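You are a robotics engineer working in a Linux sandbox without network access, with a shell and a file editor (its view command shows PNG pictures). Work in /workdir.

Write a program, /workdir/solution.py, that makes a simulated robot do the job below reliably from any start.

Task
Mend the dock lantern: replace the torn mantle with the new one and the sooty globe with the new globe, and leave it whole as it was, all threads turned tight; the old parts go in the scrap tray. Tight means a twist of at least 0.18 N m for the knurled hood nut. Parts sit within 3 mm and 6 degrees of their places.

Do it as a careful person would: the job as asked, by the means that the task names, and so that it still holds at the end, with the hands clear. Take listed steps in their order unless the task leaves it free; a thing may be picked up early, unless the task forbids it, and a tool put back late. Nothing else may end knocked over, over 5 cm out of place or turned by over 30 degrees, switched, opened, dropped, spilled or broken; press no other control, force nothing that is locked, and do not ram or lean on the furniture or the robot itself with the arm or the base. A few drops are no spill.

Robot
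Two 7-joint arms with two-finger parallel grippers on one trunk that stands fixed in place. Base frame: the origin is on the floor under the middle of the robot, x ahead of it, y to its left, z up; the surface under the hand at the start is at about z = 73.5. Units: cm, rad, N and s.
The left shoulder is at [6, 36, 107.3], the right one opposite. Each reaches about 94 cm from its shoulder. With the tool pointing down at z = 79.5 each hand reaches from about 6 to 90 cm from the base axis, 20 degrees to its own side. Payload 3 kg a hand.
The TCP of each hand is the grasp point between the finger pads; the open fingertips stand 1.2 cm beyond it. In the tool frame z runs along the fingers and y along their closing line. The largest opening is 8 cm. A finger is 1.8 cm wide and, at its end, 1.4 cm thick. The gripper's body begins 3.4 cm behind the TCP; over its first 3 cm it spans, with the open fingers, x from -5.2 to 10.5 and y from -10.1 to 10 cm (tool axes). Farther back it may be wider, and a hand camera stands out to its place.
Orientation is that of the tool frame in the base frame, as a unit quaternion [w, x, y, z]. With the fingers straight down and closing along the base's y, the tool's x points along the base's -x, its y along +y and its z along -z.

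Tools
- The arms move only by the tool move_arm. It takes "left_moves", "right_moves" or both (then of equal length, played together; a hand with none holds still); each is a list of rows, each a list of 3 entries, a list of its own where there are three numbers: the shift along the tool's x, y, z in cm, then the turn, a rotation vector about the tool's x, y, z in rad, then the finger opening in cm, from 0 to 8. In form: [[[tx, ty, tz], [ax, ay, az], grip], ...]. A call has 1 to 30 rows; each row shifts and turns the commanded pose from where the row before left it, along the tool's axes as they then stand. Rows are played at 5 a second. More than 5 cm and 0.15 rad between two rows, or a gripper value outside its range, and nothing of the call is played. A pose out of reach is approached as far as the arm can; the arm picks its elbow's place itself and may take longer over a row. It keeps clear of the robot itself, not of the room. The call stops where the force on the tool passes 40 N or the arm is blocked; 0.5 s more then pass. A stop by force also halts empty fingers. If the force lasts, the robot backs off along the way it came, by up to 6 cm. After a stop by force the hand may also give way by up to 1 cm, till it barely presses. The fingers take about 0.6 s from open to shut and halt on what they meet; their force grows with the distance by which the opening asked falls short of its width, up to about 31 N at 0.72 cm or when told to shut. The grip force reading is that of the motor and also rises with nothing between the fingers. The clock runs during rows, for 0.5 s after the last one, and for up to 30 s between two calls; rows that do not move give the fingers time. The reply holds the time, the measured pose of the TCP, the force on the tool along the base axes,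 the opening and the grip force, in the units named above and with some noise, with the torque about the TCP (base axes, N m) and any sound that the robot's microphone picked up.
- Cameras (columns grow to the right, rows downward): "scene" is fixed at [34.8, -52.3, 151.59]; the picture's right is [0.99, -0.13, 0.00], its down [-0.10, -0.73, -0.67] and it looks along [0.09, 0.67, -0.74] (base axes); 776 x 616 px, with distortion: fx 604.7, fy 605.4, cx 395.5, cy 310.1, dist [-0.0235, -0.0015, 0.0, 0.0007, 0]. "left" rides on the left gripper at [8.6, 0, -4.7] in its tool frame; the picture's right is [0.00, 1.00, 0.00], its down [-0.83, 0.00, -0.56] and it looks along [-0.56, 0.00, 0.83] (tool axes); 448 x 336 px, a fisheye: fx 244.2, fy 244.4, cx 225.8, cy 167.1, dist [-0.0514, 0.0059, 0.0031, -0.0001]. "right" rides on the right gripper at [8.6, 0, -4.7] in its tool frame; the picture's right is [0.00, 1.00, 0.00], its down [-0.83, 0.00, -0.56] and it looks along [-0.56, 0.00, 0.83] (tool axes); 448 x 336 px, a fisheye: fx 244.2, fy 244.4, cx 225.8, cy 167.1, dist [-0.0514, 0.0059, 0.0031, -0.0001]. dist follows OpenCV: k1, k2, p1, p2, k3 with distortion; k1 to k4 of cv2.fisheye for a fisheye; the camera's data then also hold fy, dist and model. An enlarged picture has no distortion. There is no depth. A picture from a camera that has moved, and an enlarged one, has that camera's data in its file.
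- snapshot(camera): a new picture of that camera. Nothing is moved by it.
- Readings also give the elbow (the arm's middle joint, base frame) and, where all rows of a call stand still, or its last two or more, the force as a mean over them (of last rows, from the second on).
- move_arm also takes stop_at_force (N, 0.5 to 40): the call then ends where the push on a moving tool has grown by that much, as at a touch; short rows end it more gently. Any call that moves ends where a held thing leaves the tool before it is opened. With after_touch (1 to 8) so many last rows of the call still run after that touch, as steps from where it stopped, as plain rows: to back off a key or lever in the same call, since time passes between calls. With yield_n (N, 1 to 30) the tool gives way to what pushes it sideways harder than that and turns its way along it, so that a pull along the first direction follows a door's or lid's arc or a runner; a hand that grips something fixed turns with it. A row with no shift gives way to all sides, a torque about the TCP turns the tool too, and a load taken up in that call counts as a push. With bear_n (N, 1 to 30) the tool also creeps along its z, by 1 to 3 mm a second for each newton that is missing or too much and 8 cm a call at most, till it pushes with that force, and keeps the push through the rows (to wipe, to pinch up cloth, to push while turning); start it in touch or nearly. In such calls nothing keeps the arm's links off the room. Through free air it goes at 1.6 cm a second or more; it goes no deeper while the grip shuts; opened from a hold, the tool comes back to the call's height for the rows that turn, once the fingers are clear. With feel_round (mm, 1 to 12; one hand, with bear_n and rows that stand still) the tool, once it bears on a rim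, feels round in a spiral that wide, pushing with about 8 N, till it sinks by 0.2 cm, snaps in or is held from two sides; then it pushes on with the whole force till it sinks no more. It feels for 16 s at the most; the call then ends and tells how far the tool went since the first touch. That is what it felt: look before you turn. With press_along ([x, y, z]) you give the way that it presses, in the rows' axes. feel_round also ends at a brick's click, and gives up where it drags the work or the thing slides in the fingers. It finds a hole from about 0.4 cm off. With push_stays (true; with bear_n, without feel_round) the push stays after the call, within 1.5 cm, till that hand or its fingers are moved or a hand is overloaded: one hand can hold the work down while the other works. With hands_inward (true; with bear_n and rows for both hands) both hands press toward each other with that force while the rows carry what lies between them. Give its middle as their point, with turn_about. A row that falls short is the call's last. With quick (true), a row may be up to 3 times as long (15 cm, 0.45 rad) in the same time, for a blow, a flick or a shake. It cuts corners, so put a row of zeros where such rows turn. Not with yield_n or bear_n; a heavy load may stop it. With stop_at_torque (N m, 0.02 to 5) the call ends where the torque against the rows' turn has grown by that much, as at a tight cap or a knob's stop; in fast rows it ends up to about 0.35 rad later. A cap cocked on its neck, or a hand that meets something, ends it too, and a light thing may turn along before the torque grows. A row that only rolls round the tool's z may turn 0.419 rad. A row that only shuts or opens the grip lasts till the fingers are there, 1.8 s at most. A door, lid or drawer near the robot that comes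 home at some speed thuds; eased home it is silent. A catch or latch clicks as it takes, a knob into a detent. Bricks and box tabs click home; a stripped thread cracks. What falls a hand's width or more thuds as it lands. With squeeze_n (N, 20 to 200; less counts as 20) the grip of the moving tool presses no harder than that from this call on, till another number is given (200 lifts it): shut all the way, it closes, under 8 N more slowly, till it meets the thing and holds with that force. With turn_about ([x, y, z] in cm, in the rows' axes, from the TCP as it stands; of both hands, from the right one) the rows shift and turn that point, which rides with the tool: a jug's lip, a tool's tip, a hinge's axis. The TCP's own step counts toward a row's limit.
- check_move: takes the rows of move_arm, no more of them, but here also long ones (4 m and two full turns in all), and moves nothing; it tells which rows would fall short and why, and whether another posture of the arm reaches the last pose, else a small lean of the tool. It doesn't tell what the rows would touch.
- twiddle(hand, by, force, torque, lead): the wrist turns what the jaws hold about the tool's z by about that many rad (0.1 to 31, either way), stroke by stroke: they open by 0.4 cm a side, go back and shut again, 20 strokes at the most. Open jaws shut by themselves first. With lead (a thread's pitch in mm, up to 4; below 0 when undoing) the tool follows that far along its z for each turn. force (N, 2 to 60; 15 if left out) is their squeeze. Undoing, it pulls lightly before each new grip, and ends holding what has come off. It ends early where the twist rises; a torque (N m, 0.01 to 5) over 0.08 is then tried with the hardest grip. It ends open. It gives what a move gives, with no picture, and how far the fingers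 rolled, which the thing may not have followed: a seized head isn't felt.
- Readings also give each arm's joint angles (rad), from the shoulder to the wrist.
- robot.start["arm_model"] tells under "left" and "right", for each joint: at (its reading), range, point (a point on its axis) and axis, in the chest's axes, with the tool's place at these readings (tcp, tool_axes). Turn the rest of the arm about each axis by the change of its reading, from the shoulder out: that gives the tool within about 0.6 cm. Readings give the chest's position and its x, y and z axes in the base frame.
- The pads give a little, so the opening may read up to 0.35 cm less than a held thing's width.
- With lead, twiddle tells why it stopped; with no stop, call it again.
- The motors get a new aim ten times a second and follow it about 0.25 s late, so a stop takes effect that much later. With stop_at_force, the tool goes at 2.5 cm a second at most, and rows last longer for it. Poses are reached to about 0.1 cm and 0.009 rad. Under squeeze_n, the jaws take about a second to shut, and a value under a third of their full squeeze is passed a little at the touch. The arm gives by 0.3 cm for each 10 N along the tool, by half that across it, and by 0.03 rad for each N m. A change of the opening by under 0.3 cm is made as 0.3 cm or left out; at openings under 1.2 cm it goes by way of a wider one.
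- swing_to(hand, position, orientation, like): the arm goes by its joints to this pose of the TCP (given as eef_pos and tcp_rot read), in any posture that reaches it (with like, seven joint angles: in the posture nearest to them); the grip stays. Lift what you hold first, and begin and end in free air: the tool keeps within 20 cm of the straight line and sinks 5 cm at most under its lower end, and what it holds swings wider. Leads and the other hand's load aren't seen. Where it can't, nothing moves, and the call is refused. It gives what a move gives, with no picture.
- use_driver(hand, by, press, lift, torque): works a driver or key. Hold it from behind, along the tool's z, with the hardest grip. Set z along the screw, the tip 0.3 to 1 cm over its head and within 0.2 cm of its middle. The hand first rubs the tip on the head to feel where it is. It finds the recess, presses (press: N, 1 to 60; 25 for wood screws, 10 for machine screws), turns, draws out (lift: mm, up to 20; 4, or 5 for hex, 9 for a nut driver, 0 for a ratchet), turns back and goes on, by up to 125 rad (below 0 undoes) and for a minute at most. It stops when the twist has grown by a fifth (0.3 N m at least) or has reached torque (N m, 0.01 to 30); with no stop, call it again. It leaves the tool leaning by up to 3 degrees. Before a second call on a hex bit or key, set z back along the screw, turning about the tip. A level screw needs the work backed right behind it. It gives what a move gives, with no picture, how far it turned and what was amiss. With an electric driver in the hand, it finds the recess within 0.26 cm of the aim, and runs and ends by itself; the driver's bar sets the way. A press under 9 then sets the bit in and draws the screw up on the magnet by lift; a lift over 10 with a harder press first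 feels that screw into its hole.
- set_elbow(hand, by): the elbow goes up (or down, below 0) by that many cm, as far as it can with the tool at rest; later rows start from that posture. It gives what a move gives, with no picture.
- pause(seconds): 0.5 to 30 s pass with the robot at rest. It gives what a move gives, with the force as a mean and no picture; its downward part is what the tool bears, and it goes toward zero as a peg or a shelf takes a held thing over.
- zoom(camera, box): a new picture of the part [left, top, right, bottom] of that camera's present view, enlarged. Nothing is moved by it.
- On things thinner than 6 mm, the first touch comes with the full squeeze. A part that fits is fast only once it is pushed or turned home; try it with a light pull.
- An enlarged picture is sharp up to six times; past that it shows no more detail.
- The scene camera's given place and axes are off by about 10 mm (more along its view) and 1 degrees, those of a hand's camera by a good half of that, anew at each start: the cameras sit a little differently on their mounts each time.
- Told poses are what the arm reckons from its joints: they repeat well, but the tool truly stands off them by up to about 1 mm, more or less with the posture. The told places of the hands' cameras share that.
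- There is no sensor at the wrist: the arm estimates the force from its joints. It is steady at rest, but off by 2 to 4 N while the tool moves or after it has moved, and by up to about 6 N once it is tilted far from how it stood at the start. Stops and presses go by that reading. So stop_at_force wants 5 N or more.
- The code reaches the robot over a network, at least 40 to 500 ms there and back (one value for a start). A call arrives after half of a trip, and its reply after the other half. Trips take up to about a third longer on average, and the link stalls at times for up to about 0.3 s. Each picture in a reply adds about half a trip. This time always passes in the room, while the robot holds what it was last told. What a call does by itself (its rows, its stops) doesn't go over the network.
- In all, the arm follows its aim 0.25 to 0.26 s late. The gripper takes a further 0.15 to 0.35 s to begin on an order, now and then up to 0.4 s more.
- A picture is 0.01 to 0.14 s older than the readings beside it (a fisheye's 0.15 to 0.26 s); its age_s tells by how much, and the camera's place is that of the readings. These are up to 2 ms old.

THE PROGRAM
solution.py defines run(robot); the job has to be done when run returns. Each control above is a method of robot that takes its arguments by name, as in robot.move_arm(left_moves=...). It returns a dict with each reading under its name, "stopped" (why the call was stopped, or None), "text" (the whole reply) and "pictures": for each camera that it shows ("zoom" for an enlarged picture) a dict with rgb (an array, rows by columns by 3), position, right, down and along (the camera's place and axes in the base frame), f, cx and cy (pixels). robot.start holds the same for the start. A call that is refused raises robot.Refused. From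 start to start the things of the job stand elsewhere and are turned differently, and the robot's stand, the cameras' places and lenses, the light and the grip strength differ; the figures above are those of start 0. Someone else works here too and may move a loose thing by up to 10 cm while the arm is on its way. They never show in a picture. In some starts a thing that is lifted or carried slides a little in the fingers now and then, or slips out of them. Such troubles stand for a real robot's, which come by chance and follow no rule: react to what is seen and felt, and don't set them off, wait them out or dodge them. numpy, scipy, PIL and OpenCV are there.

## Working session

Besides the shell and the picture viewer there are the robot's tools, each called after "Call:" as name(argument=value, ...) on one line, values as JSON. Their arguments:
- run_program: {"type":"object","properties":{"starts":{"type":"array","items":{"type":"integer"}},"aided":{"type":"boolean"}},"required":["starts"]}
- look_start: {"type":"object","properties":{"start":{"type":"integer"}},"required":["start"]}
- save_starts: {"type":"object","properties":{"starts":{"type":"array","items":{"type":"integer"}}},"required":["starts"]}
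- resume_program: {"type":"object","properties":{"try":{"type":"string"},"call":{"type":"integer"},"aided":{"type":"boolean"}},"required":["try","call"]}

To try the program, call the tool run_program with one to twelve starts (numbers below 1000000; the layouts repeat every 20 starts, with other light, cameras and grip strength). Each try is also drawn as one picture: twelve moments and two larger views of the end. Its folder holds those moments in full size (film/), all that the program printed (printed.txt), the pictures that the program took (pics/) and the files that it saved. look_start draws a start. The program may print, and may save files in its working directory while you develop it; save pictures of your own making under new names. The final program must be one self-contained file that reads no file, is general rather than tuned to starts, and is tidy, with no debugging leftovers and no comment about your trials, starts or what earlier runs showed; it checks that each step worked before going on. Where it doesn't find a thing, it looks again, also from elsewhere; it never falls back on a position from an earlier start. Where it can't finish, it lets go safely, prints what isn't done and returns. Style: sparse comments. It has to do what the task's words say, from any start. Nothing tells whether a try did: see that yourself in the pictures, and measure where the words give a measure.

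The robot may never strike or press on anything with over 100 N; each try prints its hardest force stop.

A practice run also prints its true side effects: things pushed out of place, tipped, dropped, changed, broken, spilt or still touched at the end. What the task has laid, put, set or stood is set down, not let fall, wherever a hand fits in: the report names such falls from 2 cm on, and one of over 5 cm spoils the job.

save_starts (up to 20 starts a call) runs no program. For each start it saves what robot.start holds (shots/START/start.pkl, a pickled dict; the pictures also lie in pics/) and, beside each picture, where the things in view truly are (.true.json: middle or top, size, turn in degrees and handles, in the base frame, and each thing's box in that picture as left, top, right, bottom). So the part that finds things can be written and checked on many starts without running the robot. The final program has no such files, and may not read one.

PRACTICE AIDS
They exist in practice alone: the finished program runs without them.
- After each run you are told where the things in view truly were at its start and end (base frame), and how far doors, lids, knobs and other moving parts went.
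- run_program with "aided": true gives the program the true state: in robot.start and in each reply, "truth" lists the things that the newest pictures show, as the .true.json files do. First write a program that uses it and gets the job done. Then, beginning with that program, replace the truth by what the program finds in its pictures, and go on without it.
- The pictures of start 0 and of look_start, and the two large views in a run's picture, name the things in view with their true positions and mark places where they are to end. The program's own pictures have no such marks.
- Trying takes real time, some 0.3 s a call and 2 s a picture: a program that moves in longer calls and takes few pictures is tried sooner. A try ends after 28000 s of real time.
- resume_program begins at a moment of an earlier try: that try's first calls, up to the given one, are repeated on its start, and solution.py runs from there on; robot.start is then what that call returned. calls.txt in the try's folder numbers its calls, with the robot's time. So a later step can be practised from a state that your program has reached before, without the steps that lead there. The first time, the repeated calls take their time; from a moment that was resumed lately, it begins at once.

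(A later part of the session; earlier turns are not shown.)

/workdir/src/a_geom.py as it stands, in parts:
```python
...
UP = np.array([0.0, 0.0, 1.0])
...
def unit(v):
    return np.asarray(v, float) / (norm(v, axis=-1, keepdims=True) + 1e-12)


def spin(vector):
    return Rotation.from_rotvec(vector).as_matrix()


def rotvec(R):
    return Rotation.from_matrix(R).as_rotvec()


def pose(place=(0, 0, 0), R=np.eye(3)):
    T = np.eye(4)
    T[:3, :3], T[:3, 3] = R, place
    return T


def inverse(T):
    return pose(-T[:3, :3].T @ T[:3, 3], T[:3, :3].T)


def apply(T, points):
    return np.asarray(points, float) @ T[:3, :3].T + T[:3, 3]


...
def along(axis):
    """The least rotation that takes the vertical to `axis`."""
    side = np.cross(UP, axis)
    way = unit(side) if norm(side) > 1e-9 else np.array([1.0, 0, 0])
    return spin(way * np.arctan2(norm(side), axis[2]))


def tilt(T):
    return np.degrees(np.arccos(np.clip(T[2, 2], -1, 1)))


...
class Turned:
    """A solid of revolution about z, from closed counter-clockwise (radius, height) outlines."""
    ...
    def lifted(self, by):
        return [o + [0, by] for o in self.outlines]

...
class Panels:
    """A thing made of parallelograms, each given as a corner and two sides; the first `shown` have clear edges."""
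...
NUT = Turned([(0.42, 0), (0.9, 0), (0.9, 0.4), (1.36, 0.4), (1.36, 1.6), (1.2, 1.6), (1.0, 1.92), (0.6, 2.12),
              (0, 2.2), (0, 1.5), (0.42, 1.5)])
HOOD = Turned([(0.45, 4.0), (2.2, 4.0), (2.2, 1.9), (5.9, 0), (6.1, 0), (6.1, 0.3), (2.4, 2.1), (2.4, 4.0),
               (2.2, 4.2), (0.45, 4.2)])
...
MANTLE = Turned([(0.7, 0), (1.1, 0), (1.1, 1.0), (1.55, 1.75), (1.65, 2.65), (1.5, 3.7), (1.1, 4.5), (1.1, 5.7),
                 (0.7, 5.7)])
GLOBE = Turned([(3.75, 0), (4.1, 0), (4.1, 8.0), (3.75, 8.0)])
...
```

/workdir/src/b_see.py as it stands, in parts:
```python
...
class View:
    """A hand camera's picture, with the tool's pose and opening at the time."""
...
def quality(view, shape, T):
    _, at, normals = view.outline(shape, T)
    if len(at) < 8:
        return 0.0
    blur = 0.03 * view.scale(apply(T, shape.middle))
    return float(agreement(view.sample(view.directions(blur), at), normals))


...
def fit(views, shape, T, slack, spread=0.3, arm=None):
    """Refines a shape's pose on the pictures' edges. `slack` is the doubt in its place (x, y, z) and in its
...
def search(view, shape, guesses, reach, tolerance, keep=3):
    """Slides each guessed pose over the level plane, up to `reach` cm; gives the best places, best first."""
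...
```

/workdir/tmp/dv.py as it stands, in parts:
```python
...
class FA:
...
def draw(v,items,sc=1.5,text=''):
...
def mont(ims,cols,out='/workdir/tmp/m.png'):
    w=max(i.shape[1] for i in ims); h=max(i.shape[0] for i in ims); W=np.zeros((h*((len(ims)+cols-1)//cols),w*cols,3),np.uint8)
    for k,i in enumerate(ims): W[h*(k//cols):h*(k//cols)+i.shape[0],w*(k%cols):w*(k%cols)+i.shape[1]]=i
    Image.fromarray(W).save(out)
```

Call:
run_program(starts=[1,7,18,5], aided=true)

```text
start 1: the program crashed; ended at 51 s after 29 calls; force stops 0; side effects: none; picture: runs/014_start1/film.png
truly, at the start (base frame, cm): dock lantern middle [49.7, 0.0, 84.7], turned -79.0 degrees; new mantle middle [73.3, 16.1, 75.0], turned 58.0 degrees; new globe middle [54.7, 33.9, 78.2], turned -8.0 degrees; lantern hood middle [49.8, -0.1, 92.5], turned -79.0 degrees; knurled hood nut middle [49.8, -0.1, 95.7], turned -79.0 degrees; sooty globe middle [49.8, -0.1, 87.2], turned -79.0 degrees; dock scrap top [64.4, -26.8, 73.9], turned -100.0 degrees; lantern spares board middle [61.6, 27.0, 74.9], turned -95.0 degrees; scrap tray middle [64.4, -26.8, 75.0], turned -100.0 degrees
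truly, at the end (base frame, cm): dock lantern middle [49.7, 0.0, 84.7], turned -79.0 degrees; new mantle middle [73.3, 16.1, 75.0], turned 58.0 degrees; new globe middle [54.7, 33.9, 78.2], turned -8.0 degrees; lantern hood middle [49.8, -0.1, 92.5], turned -79.0 degrees; knurled hood nut middle [49.8, -0.1, 95.7], turned -79.0 degrees; sooty globe middle [49.8, -0.1, 87.2], turned -79.0 degrees; dock scrap top [64.4, -26.8, 73.9], turned -100.0 degrees
,  1.44,  1.07]]), array([1.01])) 2.0712246894836426
left 330 0 35.4 [ 0.08  0.02 -0.01] [ 0.8   0.1  -0.12  2.06  0.01  0.99 -2.63] (array([[ 0.68,  0.1 ,  0.01,  2.06, -0.  ,  0.99, -2.62]]), array([0.98])) 4.871592283248901
left 225 0 39.2 [0.05 0.02 0.01] [ 0.81  0.03 -0.12  1.95  0.    1.15 -0.79] (array([[ 0.69,  0.03,  0.  ,  1.95, -0.  ,  1.16, -0.79]]), array([1.09])) 3.0251665115356445
left 115 0 43.1 [-0.02 -0.03  0.04] [ 0.97  0.1  -0.29  2.05  0.04  0.99  1.11] (array([[ 0.7 ,  0.1 , -0.01,  2.06,  0.  ,  0.99,  1.13]]), array([0.94])) 3.364283561706543
left 90 48 46.3 [ 0.07  0.01 -0.04] [ 0.72  0.26 -0.29  1.98  0.91  1.34  0.89] (array([[ 0.48,  0.24, -0.03,  1.99,  0.86,  1.3 ,  0.92]]), array([1.05])) 2.939650058746338
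left 90 48 47.9 [-0.07 -0.03  0.02] [ 0.71  0.14 -0.29  1.89  0.84  1.46  1.05] (array([[ 0.47,  0.13, -0.03,  1.89,  0.82,  1.44,  1.07]]), array([1.01])) 1.7392232418060303
Traceback (most recent call last):
  File "solution.py", line 542, in swing
    self.call("swing_to", hand=self.side, position=high[:3, 3].tolist(), orientation=[w, x, y, z],
    ~~~~~~~~~^^^^^^^^^^^^^^^^^^^^^^^^^^^^^^^^^^^^^^^^^^^^^^^^^^^^^^^^^^^^^^^^^^^^^^^^^^^^^^^^^^^^^
  File "solution.py", line 580, in _call2
    r = _call(self, control, **a)
  File "solution.py", line 393, in call
    reply = getattr(self.robot, control)(**arguments)
Refused: it found no way there; nothing moved

During handling of the above exception, another exception occurred:

Traceback (most recent call last):
  File "solution.py", line 610, in run
    L.travel(raised(T,105-T[2,3]),cloud); L.go(T); L.look(p,sz); L.go(raised(T,105-T[2,3]))
    ~~~~~~~~^^^^^^^^^^^^^^^^^^^^^^^^^^^^
  File "solution.py", line 532, in travel
    self.swing(b)
    ~~~~~~~~~~^^^
  File "solution.py", line 545, in swing
    raise Trouble(f"the {self.side} arm can't get there: {refusal}")
<run_path>.Trouble: the left arm can't get there: it found no way there; nothing moved

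start 7: the program ran to its end; ended at 84 s after 42 calls; force stops 0; side effects: none; picture: runs/014_start7/film.png
truly, at the start (base frame, cm): dock lantern middle [31.2, -4.3, 84.7], turned -100.0 degrees; new mantle middle [47.9, 14.6, 77.2], turned 110.0 degrees; new globe middle [40.1, 32.7, 78.2], turned 141.0 degrees; lantern hood middle [31.2, -4.4, 92.5], turned -100.0 degrees; knurled hood nut middle [31.2, -4.4, 95.7], turned -100.0 degrees; sooty globe middle [31.2, -4.4, 87.2], turned -100.0 degrees; dock scrap top [36.9, -30.2, 73.9], turned -55.0 degrees; lantern leaflet middle [74.1, -4.7, 86.8], turned -79.0 degrees; lantern spares board middle [42.8, 22.4, 74.9], turned -90.0 degrees; scrap tray middle [36.9, -30.2, 75.0], turned -55.0 degrees
truly, at the end (base frame, cm): dock lantern middle [31.2, -4.3, 84.7], turned -100.0 degrees; new mantle middle [47.9, 14.6, 77.2], turned 110.0 degrees; new globe middle [40.1, 32.7, 78.2], turned 141.0 degrees; lantern hood middle [31.2, -4.4, 92.5], turned -100.0 degrees; knurled hood nut middle [31.2, -4.4, 95.7], turned -100.0 degrees; sooty globe middle [31.2, -4.4, 87.2], turned -100.0 degrees; dock scrap top [36.9, -30.2, 73.9], turned -55.0 degrees; lantern spares board middle [42.8, 22.4, 74.9], turned -90.0 degrees
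right 330 0 14.4 [-0.05 -0.14  0.03] [ 0.87 -0.39  0.02  2.59  0.01  0.94 -2.63] (array([[ 0.93, -0.38, -0.03,  2.59, -0.02,  0.94, -2.61]]), array([0.45])) 5.3649115562438965
right 225 0 18.7 [0.03 0.08 0.07] [ 0.54 -0.48  0.32  2.45  0.16  1.16 -0.92] (array([[ 0.96, -0.46, -0.05,  2.46, -0.02,  1.14, -0.76]]), array([0.57])) 3.7152798175811768
right 115 0 23.0 [ 0.01 -0.04 -0.13] [ 0.2  -0.49  0.68  2.58  0.36  0.99  0.85] (array([[ 0.86, -0.38,  0.04,  2.59,  0.02,  0.94,  1.12]]), array([0.45])) 4.072962045669556
right 90 48 26.5 [-0.01  0.04 -0.02] [ 0.19 -0.19  0.38  2.5   0.88  1.32  0.77] (array([[ 0.61, -0.18, -0.03,  2.51,  0.83,  1.27,  0.81]]), array([0.53])) 3.429997444152832
right 90 48 28.6 [ 0.03 -0.06  0.02] [ 0.19 -0.34  0.32  2.39  0.85  1.55  0.91] (array([[ 0.59, -0.32, -0.04,  2.4 ,  0.77,  1.46,  0.98]]), array([0.64])) 2.843317985534668
left 330 0 39.2 [ 0.18 -0.1   0.15] [ 1.32 -0.17 -0.3   2.37 -0.07  0.94 -2.57] (array([[ 1.03, -0.17, -0.01,  2.37, -0.  ,  0.94, -2.62]]), array([0.66])) 5.245930194854736
left 225 0 43.5 [0.02 0.11 0.05] [ 1.17 -0.24 -0.15  2.26 -0.04  1.12 -0.76] (array([[ 0.99, -0.24,  0.02,  2.26,  0.01,  1.12, -0.79]]), array([0.78])) 3.1477456092834473
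left 115 0 47.8 [ 0.03 -0.13  0.1 ] [ 0.95 -0.16  0.07  2.37  0.01  0.94  1.12] (array([[ 1.  , -0.17,  0.01,  2.37,  0.  ,  0.94,  1.13]]), array([0.67])) 3.7152960300445557
left 90 48 51.3 [-0.03  0.08 -0.07] [ 0.87  0.01 -0.13  2.3   0.85  1.26  0.84] (array([[ 0.77,  0.01, -0.03,  2.3 ,  0.85,  1.27,  0.85]]), array([0.74])) 2.8193233013153076
left 90 48 53.4 [ 0.07 -0.02  0.  ] [ 0.96 -0.12 -0.23  2.2   0.78  1.42  1.03] (array([[ 0.75, -0.12, -0.04,  2.2 ,  0.8 ,  1.43,  1.01]]), array([0.84])) 2.447291374206543
83.8

start 18: the program crashed; ended at 82 s after 37 calls; force stops 0; side effects: none; picture: runs/014_start18/film.png
truly, at the start (base frame, cm): dock lantern middle [51.9, 17.9, 84.7], turned -87.0 degrees; new mantle middle [56.2, 43.4, 77.2], turned 105.0 degrees; new globe middle [68.8, 44.4, 78.4], turned 158.0 degrees; lantern hood middle [51.9, 17.8, 92.5], turned -87.0 degrees; knurled hood nut middle [51.9, 17.8, 95.7], turned -87.0 degrees; sooty globe middle [51.9, 17.8, 87.2], turned -87.0 degrees; dock scrap top [62.8, -20.4, 73.9], turned -84.0 degrees; lantern spares board middle [61.6, 42.5, 74.9], turned -114.0 degrees; scrap tray middle [62.8, -20.4, 75.0], turned -84.0 degrees
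truly, at the end (base frame, cm): dock lantern middle [51.9, 17.9, 84.7], turned -87.0 degrees; new mantle middle [56.2, 43.4, 77.2], turned 105.0 degrees; new globe middle [68.8, 44.4, 78.4], turned 158.0 degrees; lantern hood middle [51.9, 17.8, 92.5], turned -87.0 degrees; knurled hood nut middle [51.9, 17.8, 95.7], turned -87.0 degrees; sooty globe middle [51.9, 17.8, 87.2], turned -87.0 degrees; dock scrap top [62.8, -20.4, 73.9], turned -84.0 degrees
,  0.83,  1.56,  1.24]]), array([0.84])) 2.3153038024902344
left 330 0 43.1 [-0.01  0.02  0.03] [ 0.59 -0.12 -0.22  2.31 -0.03  0.95 -2.59] (array([[ 0.38, -0.11, -0.01,  2.31, -0.  ,  0.94, -2.62]]), array([0.72])) 5.160369157791138
left 225 0 47.9 [0.02 0.03 0.03] [ 0.45 -0.18 -0.07  2.2  -0.01  1.12 -0.78] (array([[ 0.39, -0.18, -0.02,  2.2 , -0.  ,  1.12, -0.78]]), array([0.83])) 3.5263144969940186
left 115 0 52.7 [0.01 0.03 0.05] [ 0.3  -0.12  0.07  2.31  0.01  0.94  1.13] (array([[ 0.38, -0.11, -0.  ,  2.31, -0.  ,  0.94,  1.13]]), array([0.72])) 3.85895037651062
left 90 48 56.7 [0.04 0.01 0.04] [ 0.21  0.06 -0.1   2.24  0.85  1.28  0.86] (array([[ 0.14,  0.05, -0.03,  2.24,  0.85,  1.27,  0.86]]), array([0.8])) 3.4527359008789062
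left 90 48 59.2 [ 0.03 -0.02 -0.01] [ 0.2  -0.07 -0.1   2.14  0.8   1.43  1.02] (array([[ 0.12, -0.07, -0.03,  2.14,  0.8 ,  1.43,  1.02]]), array([0.89])) 2.2518887519836426
Traceback (most recent call last):
  File "solution.py", line 542, in swing
    self.call("swing_to", hand=self.side, position=high[:3, 3].tolist(), orientation=[w, x, y, z],
    ~~~~~~~~~^^^^^^^^^^^^^^^^^^^^^^^^^^^^^^^^^^^^^^^^^^^^^^^^^^^^^^^^^^^^^^^^^^^^^^^^^^^^^^^^^^^^^
  File "solution.py", line 580, in _call2
    r = _call(self, control, **a)
  File "solution.py", line 393, in call
    reply = getattr(self.robot, control)(**arguments)
Refused: it found no way there; nothing moved

During handling of the above exception, another exception occurred:

Traceback (most recent call last):
  File "solution.py", line 610, in run
    L.travel(raised(T,105-T[2,3]),cloud); L.go(T); L.look(p,sz); L.go(raised(T,105-T[2,3]))
    ~~~~~~~~^^^^^^^^^^^^^^^^^^^^^^^^^^^^
  File "solution.py", line 532, in travel
    self.swing(b)
    ~~~~~~~~~~^^^
  File "solution.py", line 545, in swing
    raise Trouble(f"the {self.side} arm can't get there: {refusal}")
<run_path>.Trouble: the left arm can't get there: it found no way there; nothing moved

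start 5: the program ran to its end; ended at 80 s after 42 calls; force stops 0; side effects: none; picture: runs/014_start5/film.png
truly, at the start (base frame, cm): dock lantern middle [39.1, 12.2, 84.7], turned -100.0 degrees; new mantle middle [52.8, 26.0, 77.2], turned -103.0 degrees; new globe middle [51.4, 43.6, 78.0], turned -179.0 degrees; lantern hood middle [39.1, 12.2, 92.5], turned -100.0 degrees; knurled hood nut middle [39.1, 12.2, 95.7], turned -100.0 degrees; sooty globe middle [39.1, 12.2, 87.2], turned -100.0 degrees; dock scrap top [49.4, -19.7, 73.9], turned -81.0 degrees; scrap tray middle [49.4, -19.7, 75.0], turned -81.0 degrees
truly, at the end (base frame, cm): dock lantern middle [39.1, 12.2, 84.7], turned -100.0 degrees; new mantle middle [52.8, 26.0, 77.2], turned -103.0 degrees; new globe middle [51.4, 43.6, 78.0], turned -179.0 degrees; lantern hood middle [39.1, 12.2, 92.5], turned -100.0 degrees; knurled hood nut middle [39.1, 12.2, 95.7], turned -100.0 degrees; sooty globe middle [39.1, 12.2, 87.2], turned -100.0 degrees; dock scrap top [49.4, -19.7, 73.9], turned -81.0 degrees; lantern spares board middle [54.1, 31.8, 74.9], turned -103.0 degrees
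right 330 0 12.6 [-0.13  0.04  0.05] [ 1.3   0.16 -0.35  1.98  0.07  1.01 -2.67] (array([[ 0.96,  0.15,  0.01,  1.99, -0.  ,  1.  , -2.62]]), array([1.03])) 5.802957057952881
right 225 0 16.6 [-0.01 -0.05  0.07] [ 1.41  0.1  -0.46  1.88  0.05  1.17 -0.81] (array([[ 0.98,  0.09, -0.01,  1.88,  0.  ,  1.17, -0.79]]), array([1.16])) 3.526458263397217
right 115 0 20.8 [ 0.   -0.03 -0.11] [ 1.54  0.18 -0.6   1.99  0.11  1.    1.06] (array([[ 0.98,  0.15, -0.01,  1.99,  0.  ,  1.  ,  1.13]]), array([0.94])) 3.803417921066284
right 90 48 24.1 [0.03 0.   0.02] [ 1.24  0.35 -0.56  1.9   0.99  1.42  0.87] (array([[ 0.77,  0.29, -0.03,  1.92,  0.86,  1.31,  0.94]]), array([1.12])) 3.1705737113952637
right 90 48 26.0 [-0.06  0.02  0.06] [ 1.23  0.22 -0.56  1.81  0.9   1.51  1.04] (array([[ 0.76,  0.19, -0.03,  1.82,  0.82,  1.45,  1.08]]), array([0.99])) 2.6864407062530518
left 330 0 36.9 [ 0.03 -0.03 -0.06] [ 0.91 -0.39 -0.28  2.58 -0.13  0.94 -2.51] (array([[ 0.66, -0.38, -0.03,  2.58, -0.01,  0.94, -2.61]]), array([0.46])) 4.998812675476074
left 225 0 41.0 [ 0.09  0.   -0.03] [ 0.59 -0.45  0.02  2.45  0.02  1.14 -0.81] (array([[ 0.68, -0.45, -0.05,  2.46, -0.02,  1.14, -0.77]]), array([0.58])) 3.3921990394592285
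left 115 0 45.1 [ 0.03  0.   -0.04] [ 0.3  -0.39  0.32  2.57  0.14  0.95  1.02] (array([[ 0.59, -0.38,  0.03,  2.58,  0.02,  0.94,  1.12]]), array([0.46])) 3.482351779937744
left 90 48 48.4 [0.03 0.01 0.02] [ 0.31 -0.17 -0.    2.5   0.83  1.28  0.8 ] (array([[ 0.33, -0.17, -0.03,  2.5 ,  0.83,  1.27,  0.81]]), array([0.53])) 3.073622226715088
left 90 48 50.3 [-0.06  0.03  0.01] [ 0.29 -0.32 -0.01  2.4   0.78  1.46  0.98] (array([[ 0.32, -0.32, -0.04,  2.39,  0.77,  1.46,  0.98]]), array([0.64])) 2.2797274589538574
79.4
```

```bash
cd /workdir && cat >> tmp/dv.py <<'E'
def load(run,n,arms={}):
    d=pickle.load(open(f'/workdir/runs/{run}/v{n:03d}.pkl','rb'))
    a=arms.setdefault((run,d['side']),FA())
    if not hasattr(a,'told'): a.told=d['told']; a.mount=d['mount']
    v=View(d['picture'],d['tool'],d['width'],a); v.d=d; return v
def dm(a): D=inverse(a.told)@a.mount; return np.r_[a.mount[:3,3]-a.told[:3,3],np.degrees(rotvec(D[:3,:3]))]
E
cat > tmp/t2.py <<'E'
exec(open('/workdir/tmp/dv.py').read())
CAP=Turned(*HOOD.lifted(16.9),*NUT.lifted(21.1))
ims=[]
for s in (1,7,18,5):
  for k in (2,7):
    vs=[load(f'014_start{s}',k+i) for i in range(5)]; A=vs[0].arm
    c=np.array(vs[0].d['truth']['lantern hood']['centre'])*[1,1,0]+73.5*UP
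    t=time.time()
    Ts=[fit([v],CAP,search(v,CAP,[pose(c)],2,.3)[0],[3,3,1,0,0,0]) for v in vs]
    T=pose(np.mean([T[:3,3] for T,q in Ts],0))
    for sp in (.8,.2):
        T,q=fit(vs,CAP,T,[3,3,2,0,0,0],sp,A)
    print(s,k,T[:3,3]-c,round(q,2),dm(A),round(time.time()-t,1))
    print('    ',[fit([v],CAP,T,[3,3,1,0,0,0],.1)[0][:3,3]-T[:3,3] for v in vs])
    if s in(1,7) and k==2: ims+=[draw(v,[(CAP,T)],1.3) for v in vs[::2]]+[draw(vs[3],[(CAP,T)],1.3)]
mont(ims,4)
mont([load(f'014_start{s}',k).picture['rgb'] for k in (0,1) for s in (1,7,18,5)]+[load(f'014_start{s}',k).picture['rgb'] for s in (7,5) for k in range(12,16)],4,'tmp/m2.png')
E
python tmp/t2.py
```

```text
1 2 [-0.06 -0.02  0.01] 0.76 [-0.69  0.83  0.31 -0.1  -0.22 -0.06] 1.0
     [array([-0.  ,  0.  , -0.01]), array([-0.  ,  0.  , -0.02]), array([ 0.01, -0.01, -0.03]), array([ 0.01, -0.01,  0.02]), array([-0.01,  0.01,  0.03])]
1 7 [-0.12  0.02 -0.02] 0.76 [ 0.19 -0.24 -1.12 -0.6   0.09  0.18] 0.9
     [array([0.  , 0.01, 0.02]), array([ 0.01, -0.02, -0.04]), array([-0.01, -0.  , -0.01]), array([0.  , 0.01, 0.04]), array([-0.  , -0.01, -0.03])]
7 2 [ 0.04 -0.03  0.07] 0.75 [-0.6   0.57  1.36  0.17  0.07 -0.02] 0.9
     [array([-0.  ,  0.02,  0.03]), array([-0.01, -0.01, -0.02]), array([ 0.02, -0.01, -0.02]), array([ 0.  ,  0.01, -0.  ]), array([ 0.  , -0.01,  0.  ])]
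7 7 [0.01 0.01 0.01] 0.76 [ 0.16 -0.14 -0.99 -0.26 -0.02  0.07] 0.9
     [array([-0.02, -0.01, -0.01]), array([-0.  ,  0.02, -0.02]), array([ 0.03, -0.  , -0.03]), array([-0.,  0.,  0.]), array([-0.  , -0.  ,  0.04])]
18 2 [-0.01  0.06  0.01] 0.74 [-0.13 -0.26 -0.32 -0.12 -0.05  0.52] 0.9
     [array([-0.01,  0.01, -0.01]), array([-0.01, -0.01, -0.01]), array([ 0.03, -0.01, -0.04]), array([0.  , 0.  , 0.01]), array([-0.  ,  0.  ,  0.07])]
18 7 [ 0.03 -0.03 -0.01] 0.76 [ 0.19  0.09 -0.22  0.4  -0.    0.64] 0.9
     [array([0.  , 0.01, 0.01]), array([ 0.01, -0.01, -0.02]), array([-0.  ,  0.  , -0.01]), array([-0.01,  0.01,  0.01]), array([ 0.  , -0.01, -0.01])]
5 2 [ 0.01 -0.11  0.04] 0.72 [ 0.07 -0.51  0.04  0.26  0.21  0.29] 0.9
     [array([-0.01, -0.  ,  0.02]), array([ 0.  ,  0.01, -0.04]), array([ 0.01,  0.  , -0.02]), array([ 0.  , -0.  ,  0.01]), array([-0.01,  0.  ,  0.03])]
5 7 [-0.01 -0.03  0.06] 0.73 [ 0.11 -0.28  0.52 -0.38  0.43  0.49] 0.9
     [array([-0.01, -0.02,  0.02]), array([-0.01,  0.01, -0.03]), array([ 0.02,  0.01, -0.03]), array([ 0.01, -0.01,  0.02]), array([-0.  ,  0.  ,  0.03])]
```

View /workdir/tmp/m.png

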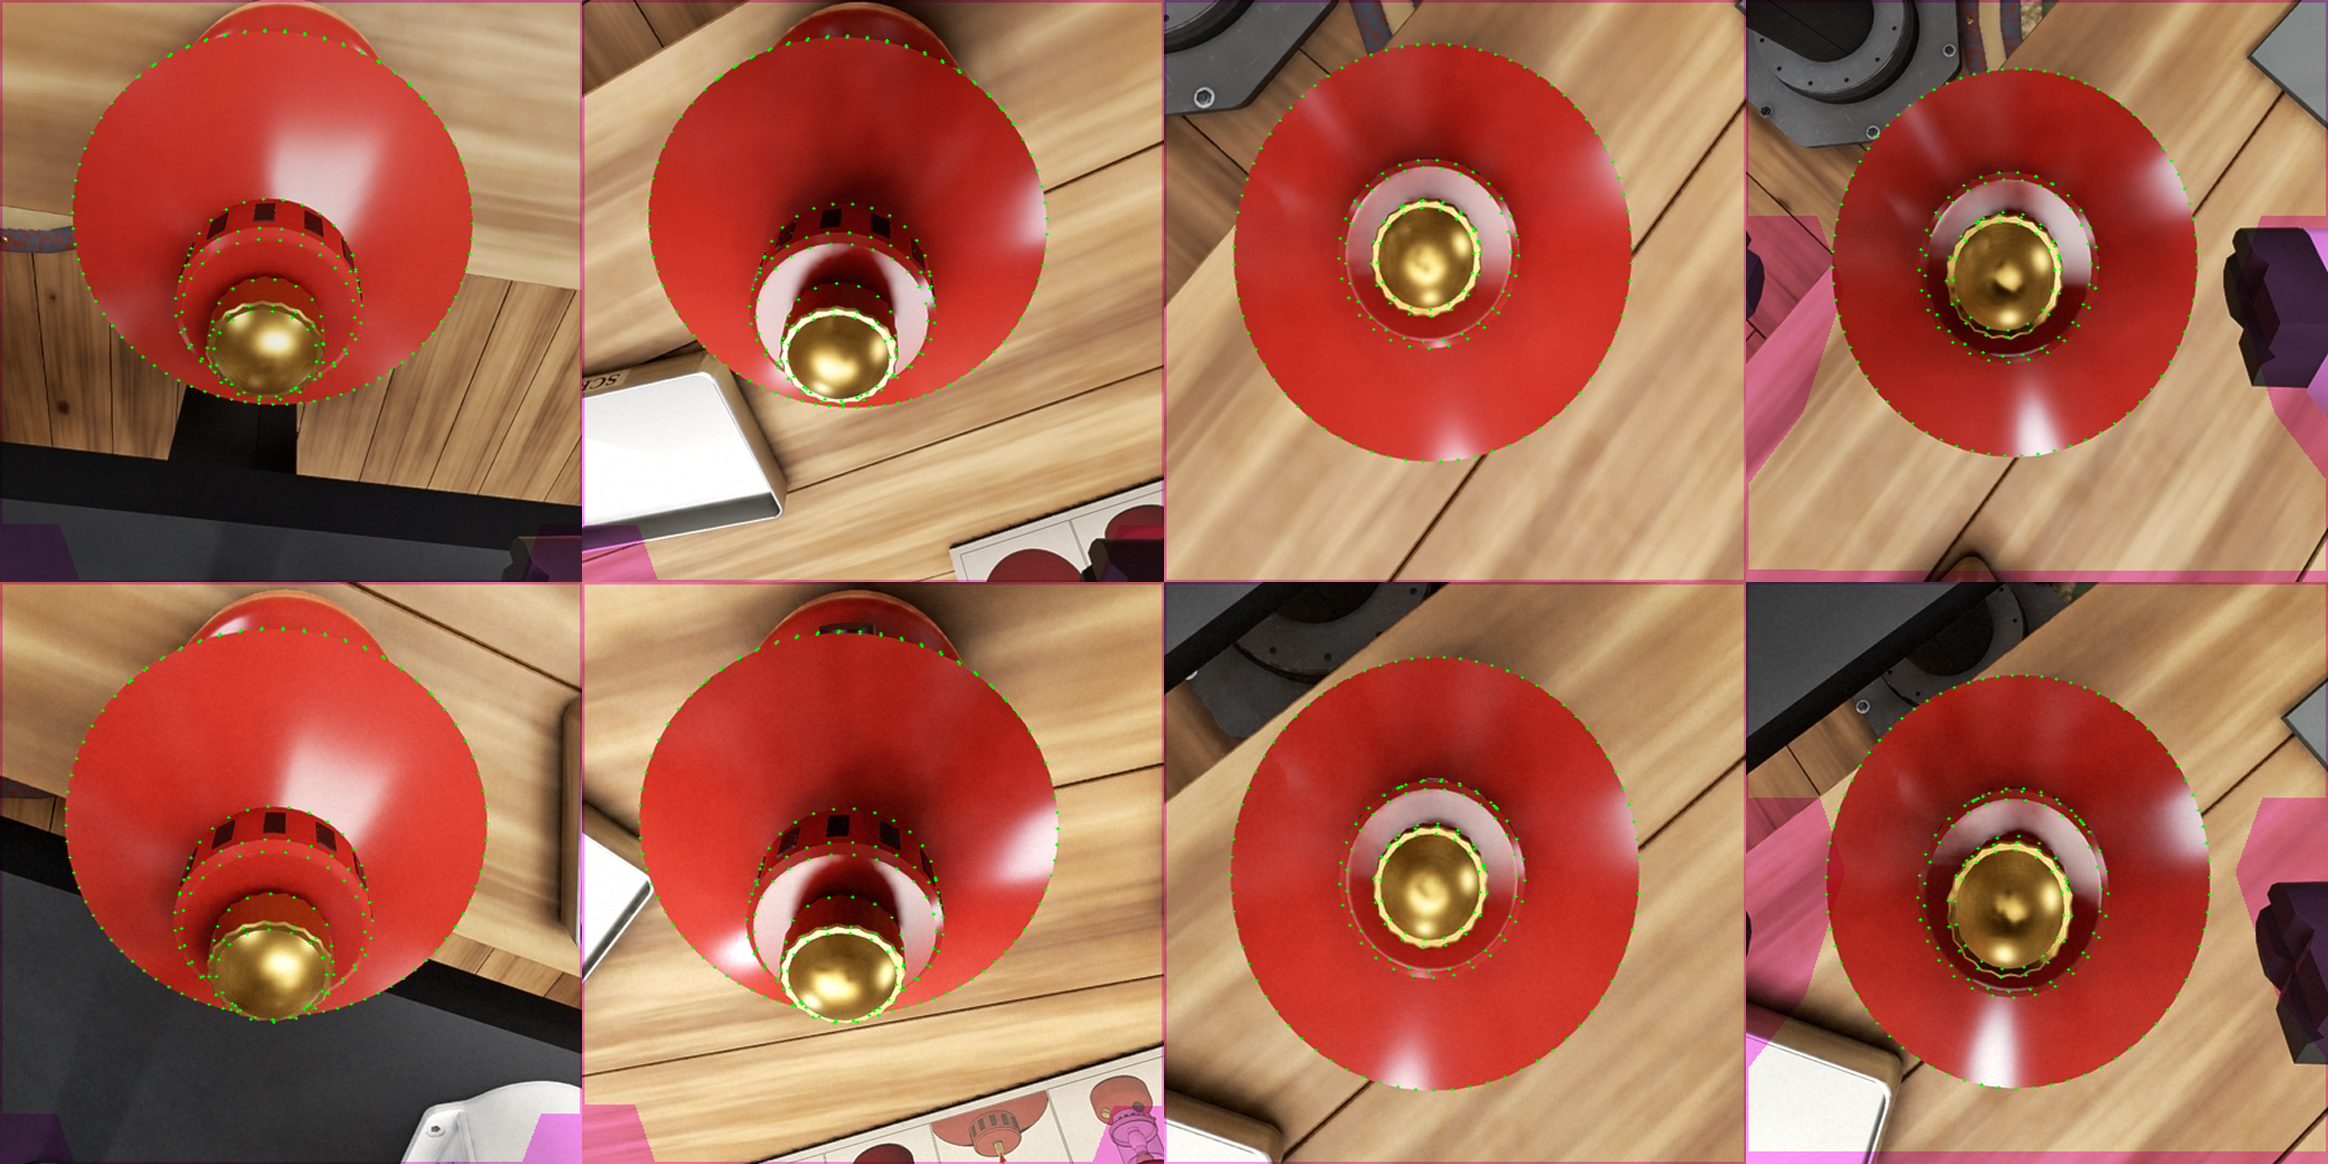

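View /workdir/tmp/m2.png

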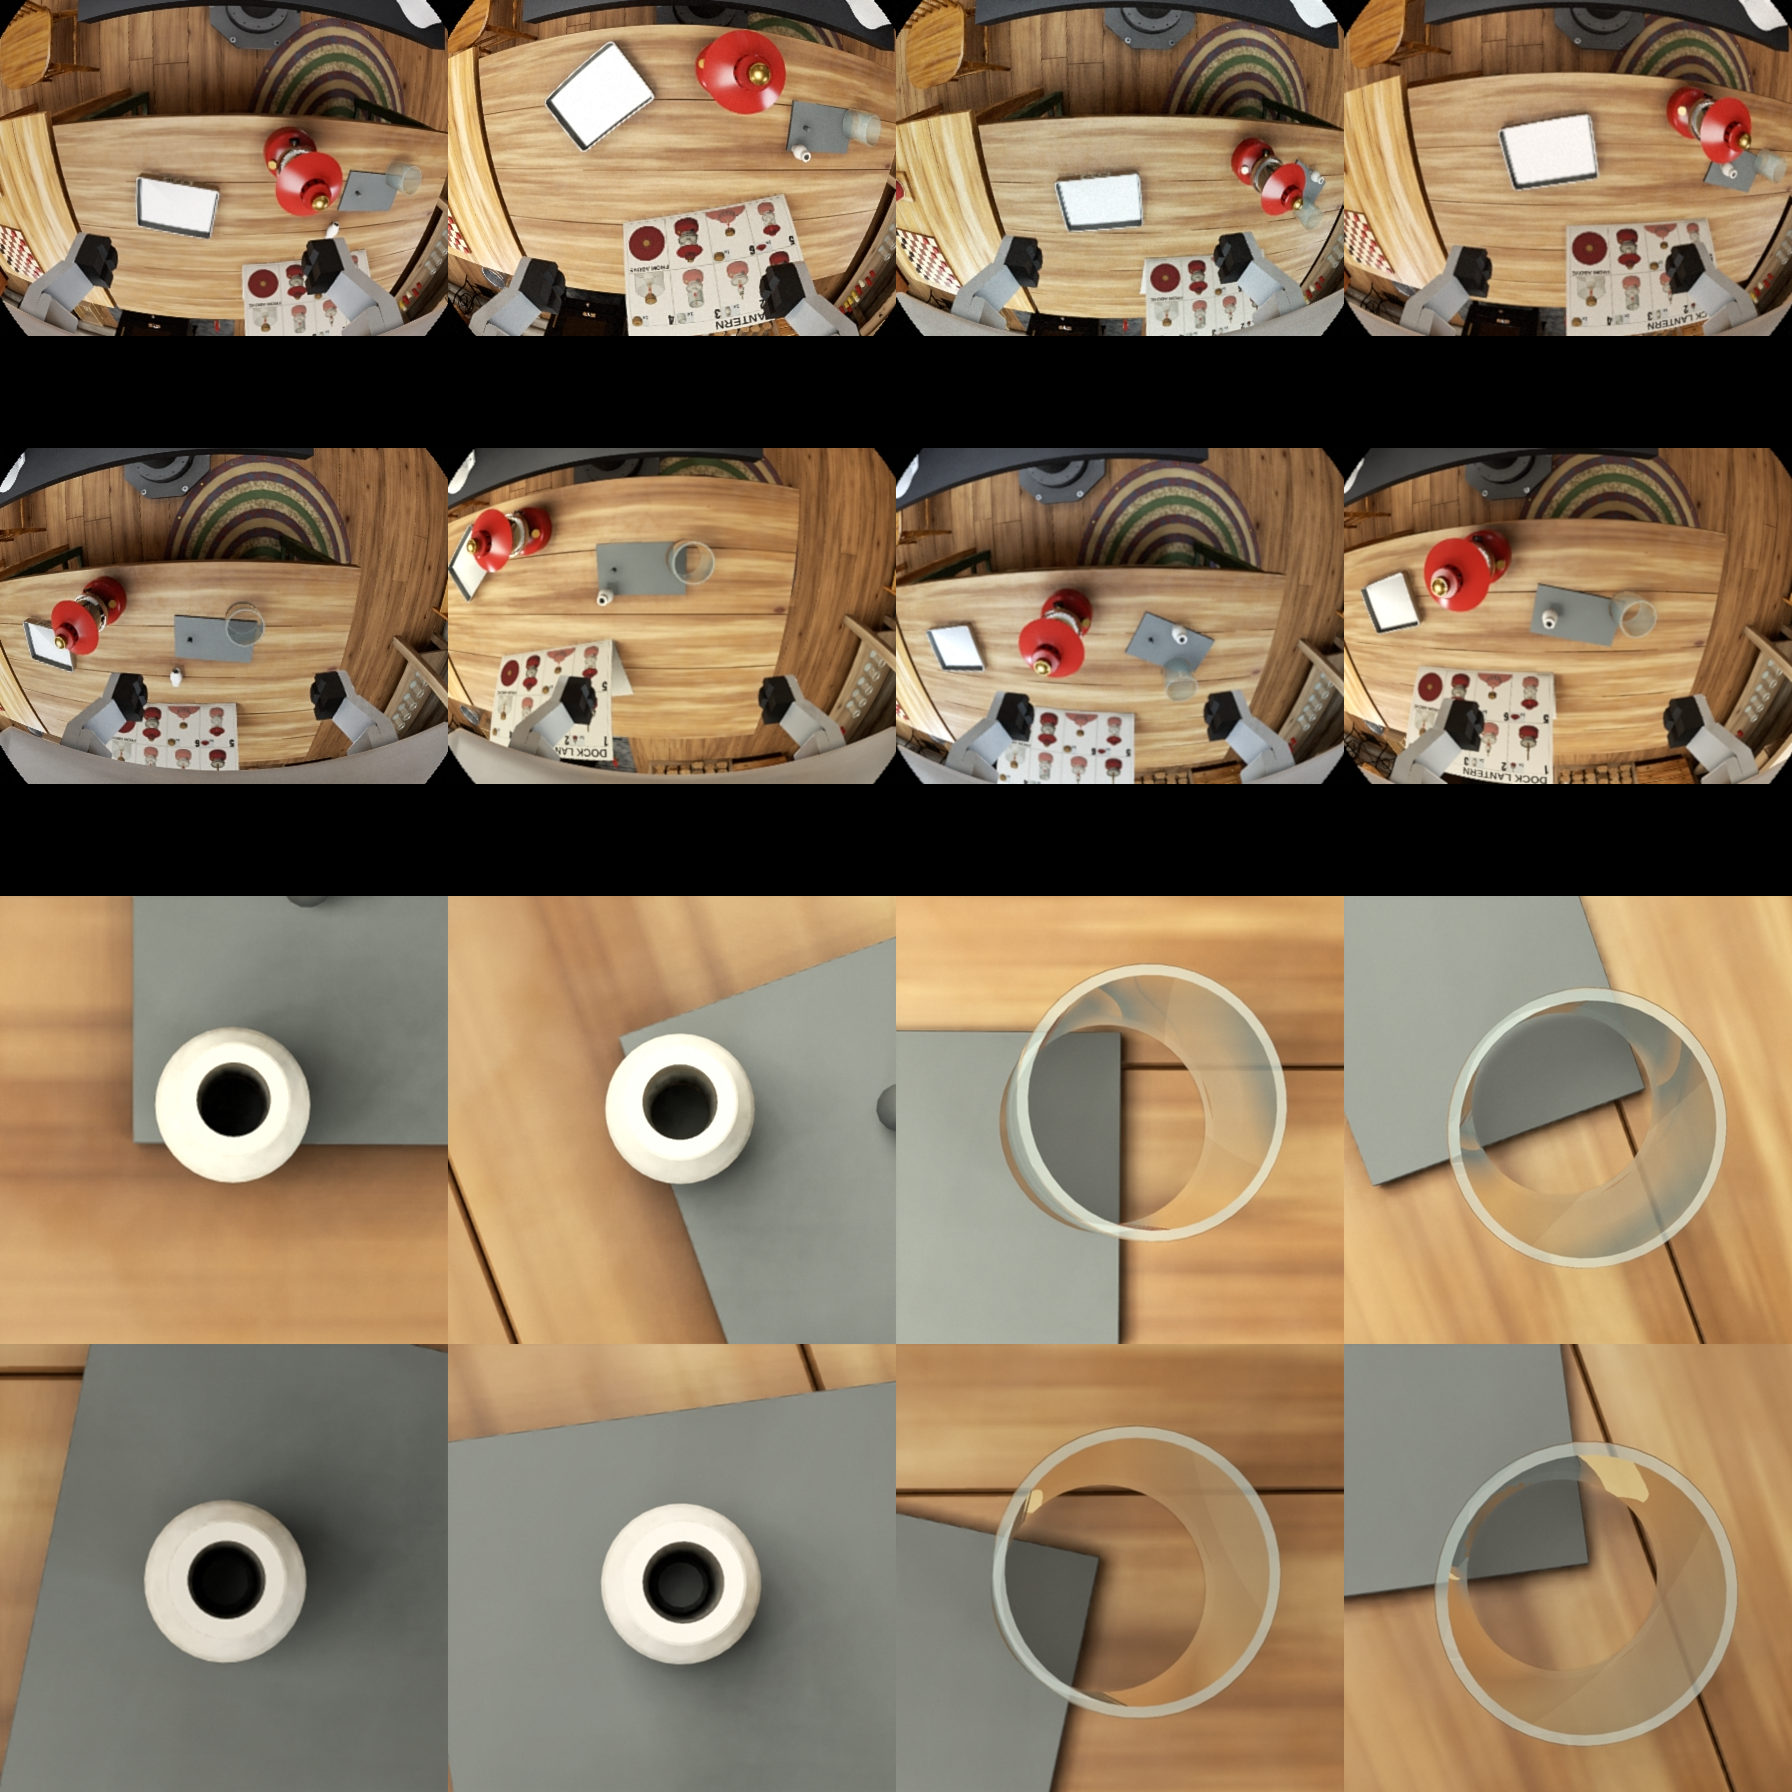

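```bash
cd /workdir && cat > tmp/t3.py <<'E'
exec(open('/workdir/tmp/dv.py').read())
CAP=Turned(*HOOD.lifted(16.9),*NUT.lifted(21.1))
def calib(run,k):
    vs=[load(run,k+i) for i in range(5)]; A=vs[0].arm
    c=np.array(vs[0].d['truth']['lantern hood']['centre'])*[1,1,0]+73.5*UP
    T=pose(c)
    for sp in (1.2,.8,.2): T,q=fit(vs,CAP,T,[3,3,2,0,0,0],sp,A)
TT=pickle.load(open('tmp/truth.pkl','rb'))
ims=[]
for s in (7,5):
    run=f'014_start{s}'; calib(run,2); calib(run,7)
    for nm,sh,ks in (('new mantle',MANTLE,(12,13)),('new globe',GLOBE,(14,15))):
        vs=[load(run,k) for k in ks]; t=TT[s][nm]
        T=pose(np.array(t['centre'])-sh.middle)
        best=None
        for tl in ([0] if sh is MANTLE else range(0,360,45)):
            a=np.radians(tl); ax=unit(np.array([.19*np.cos(a),.19*np.sin(a),1])) if sh is GLOBE else UP
            T0=pose(np.array(t['centre'])-ax*sh.height/2,along(ax))
            r=fit(vs,sh,T0,[1,1,1,.1,.1,0],.3)
            if best is None or r[1]>best[1]: best=r
        T,q=best; print(s,nm,apply(T,sh.middle)-t['centre'],tilt(T),t['tilt'],q)
        ims+=[draw(v,[(sh,T)],1.2) for v in vs]
mont(ims,4)
v=[load('014_start7',k) for k in (0,1)]
t=TT[7]['lantern leaflet']; T=pose(np.array(t['centre'])*[1,1,0]+73.5*UP,spin(np.radians(t['yaw'])*UP))
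for d in np.arange(8,20,1.):
  print(d,[round(sum(quality(x,Panels(((-21,-9.65,0),(42,0,0),(0,d,h))),T) for x in v),2) for h in (25.5,26,26.5)])
E
python tmp/t3.py
```

```text
7 new mantle [ 0.03 -0.01 -0.05] 0.12757875041316924 0 0.7172800380250305
7 new globe [-0.03 -0.01 -0.18] 11.259791653443465 11 0.8352994125107324
5 new mantle [-0.01 -0.05  0.02] 0.38730065947596504 0 0.75045641606874
5 new globe [-0.02 -0.02 -0.12] 7.990550135082931 8 0.8099162284227864
8.0 [0.86, 0.77, 0.86]
9.0 [0.89, 0.99, 1.08]
10.0 [1.06, 1.1, 0.98]
11.0 [1.25, 1.12, 1.06]
12.0 [1.31, 1.21, 1.15]
13.0 [1.35, 1.31, 1.43]
14.0 [1.42, 1.57, 1.67]
15.0 [1.48, 1.66, 1.78]
16.0 [1.47, 1.62, 1.61]
17.0 [1.33, 1.29, 1.31]
18.0 [1.14, 1.13, 1.2]
19.0 [1.06, 1.16, 1.21]
```

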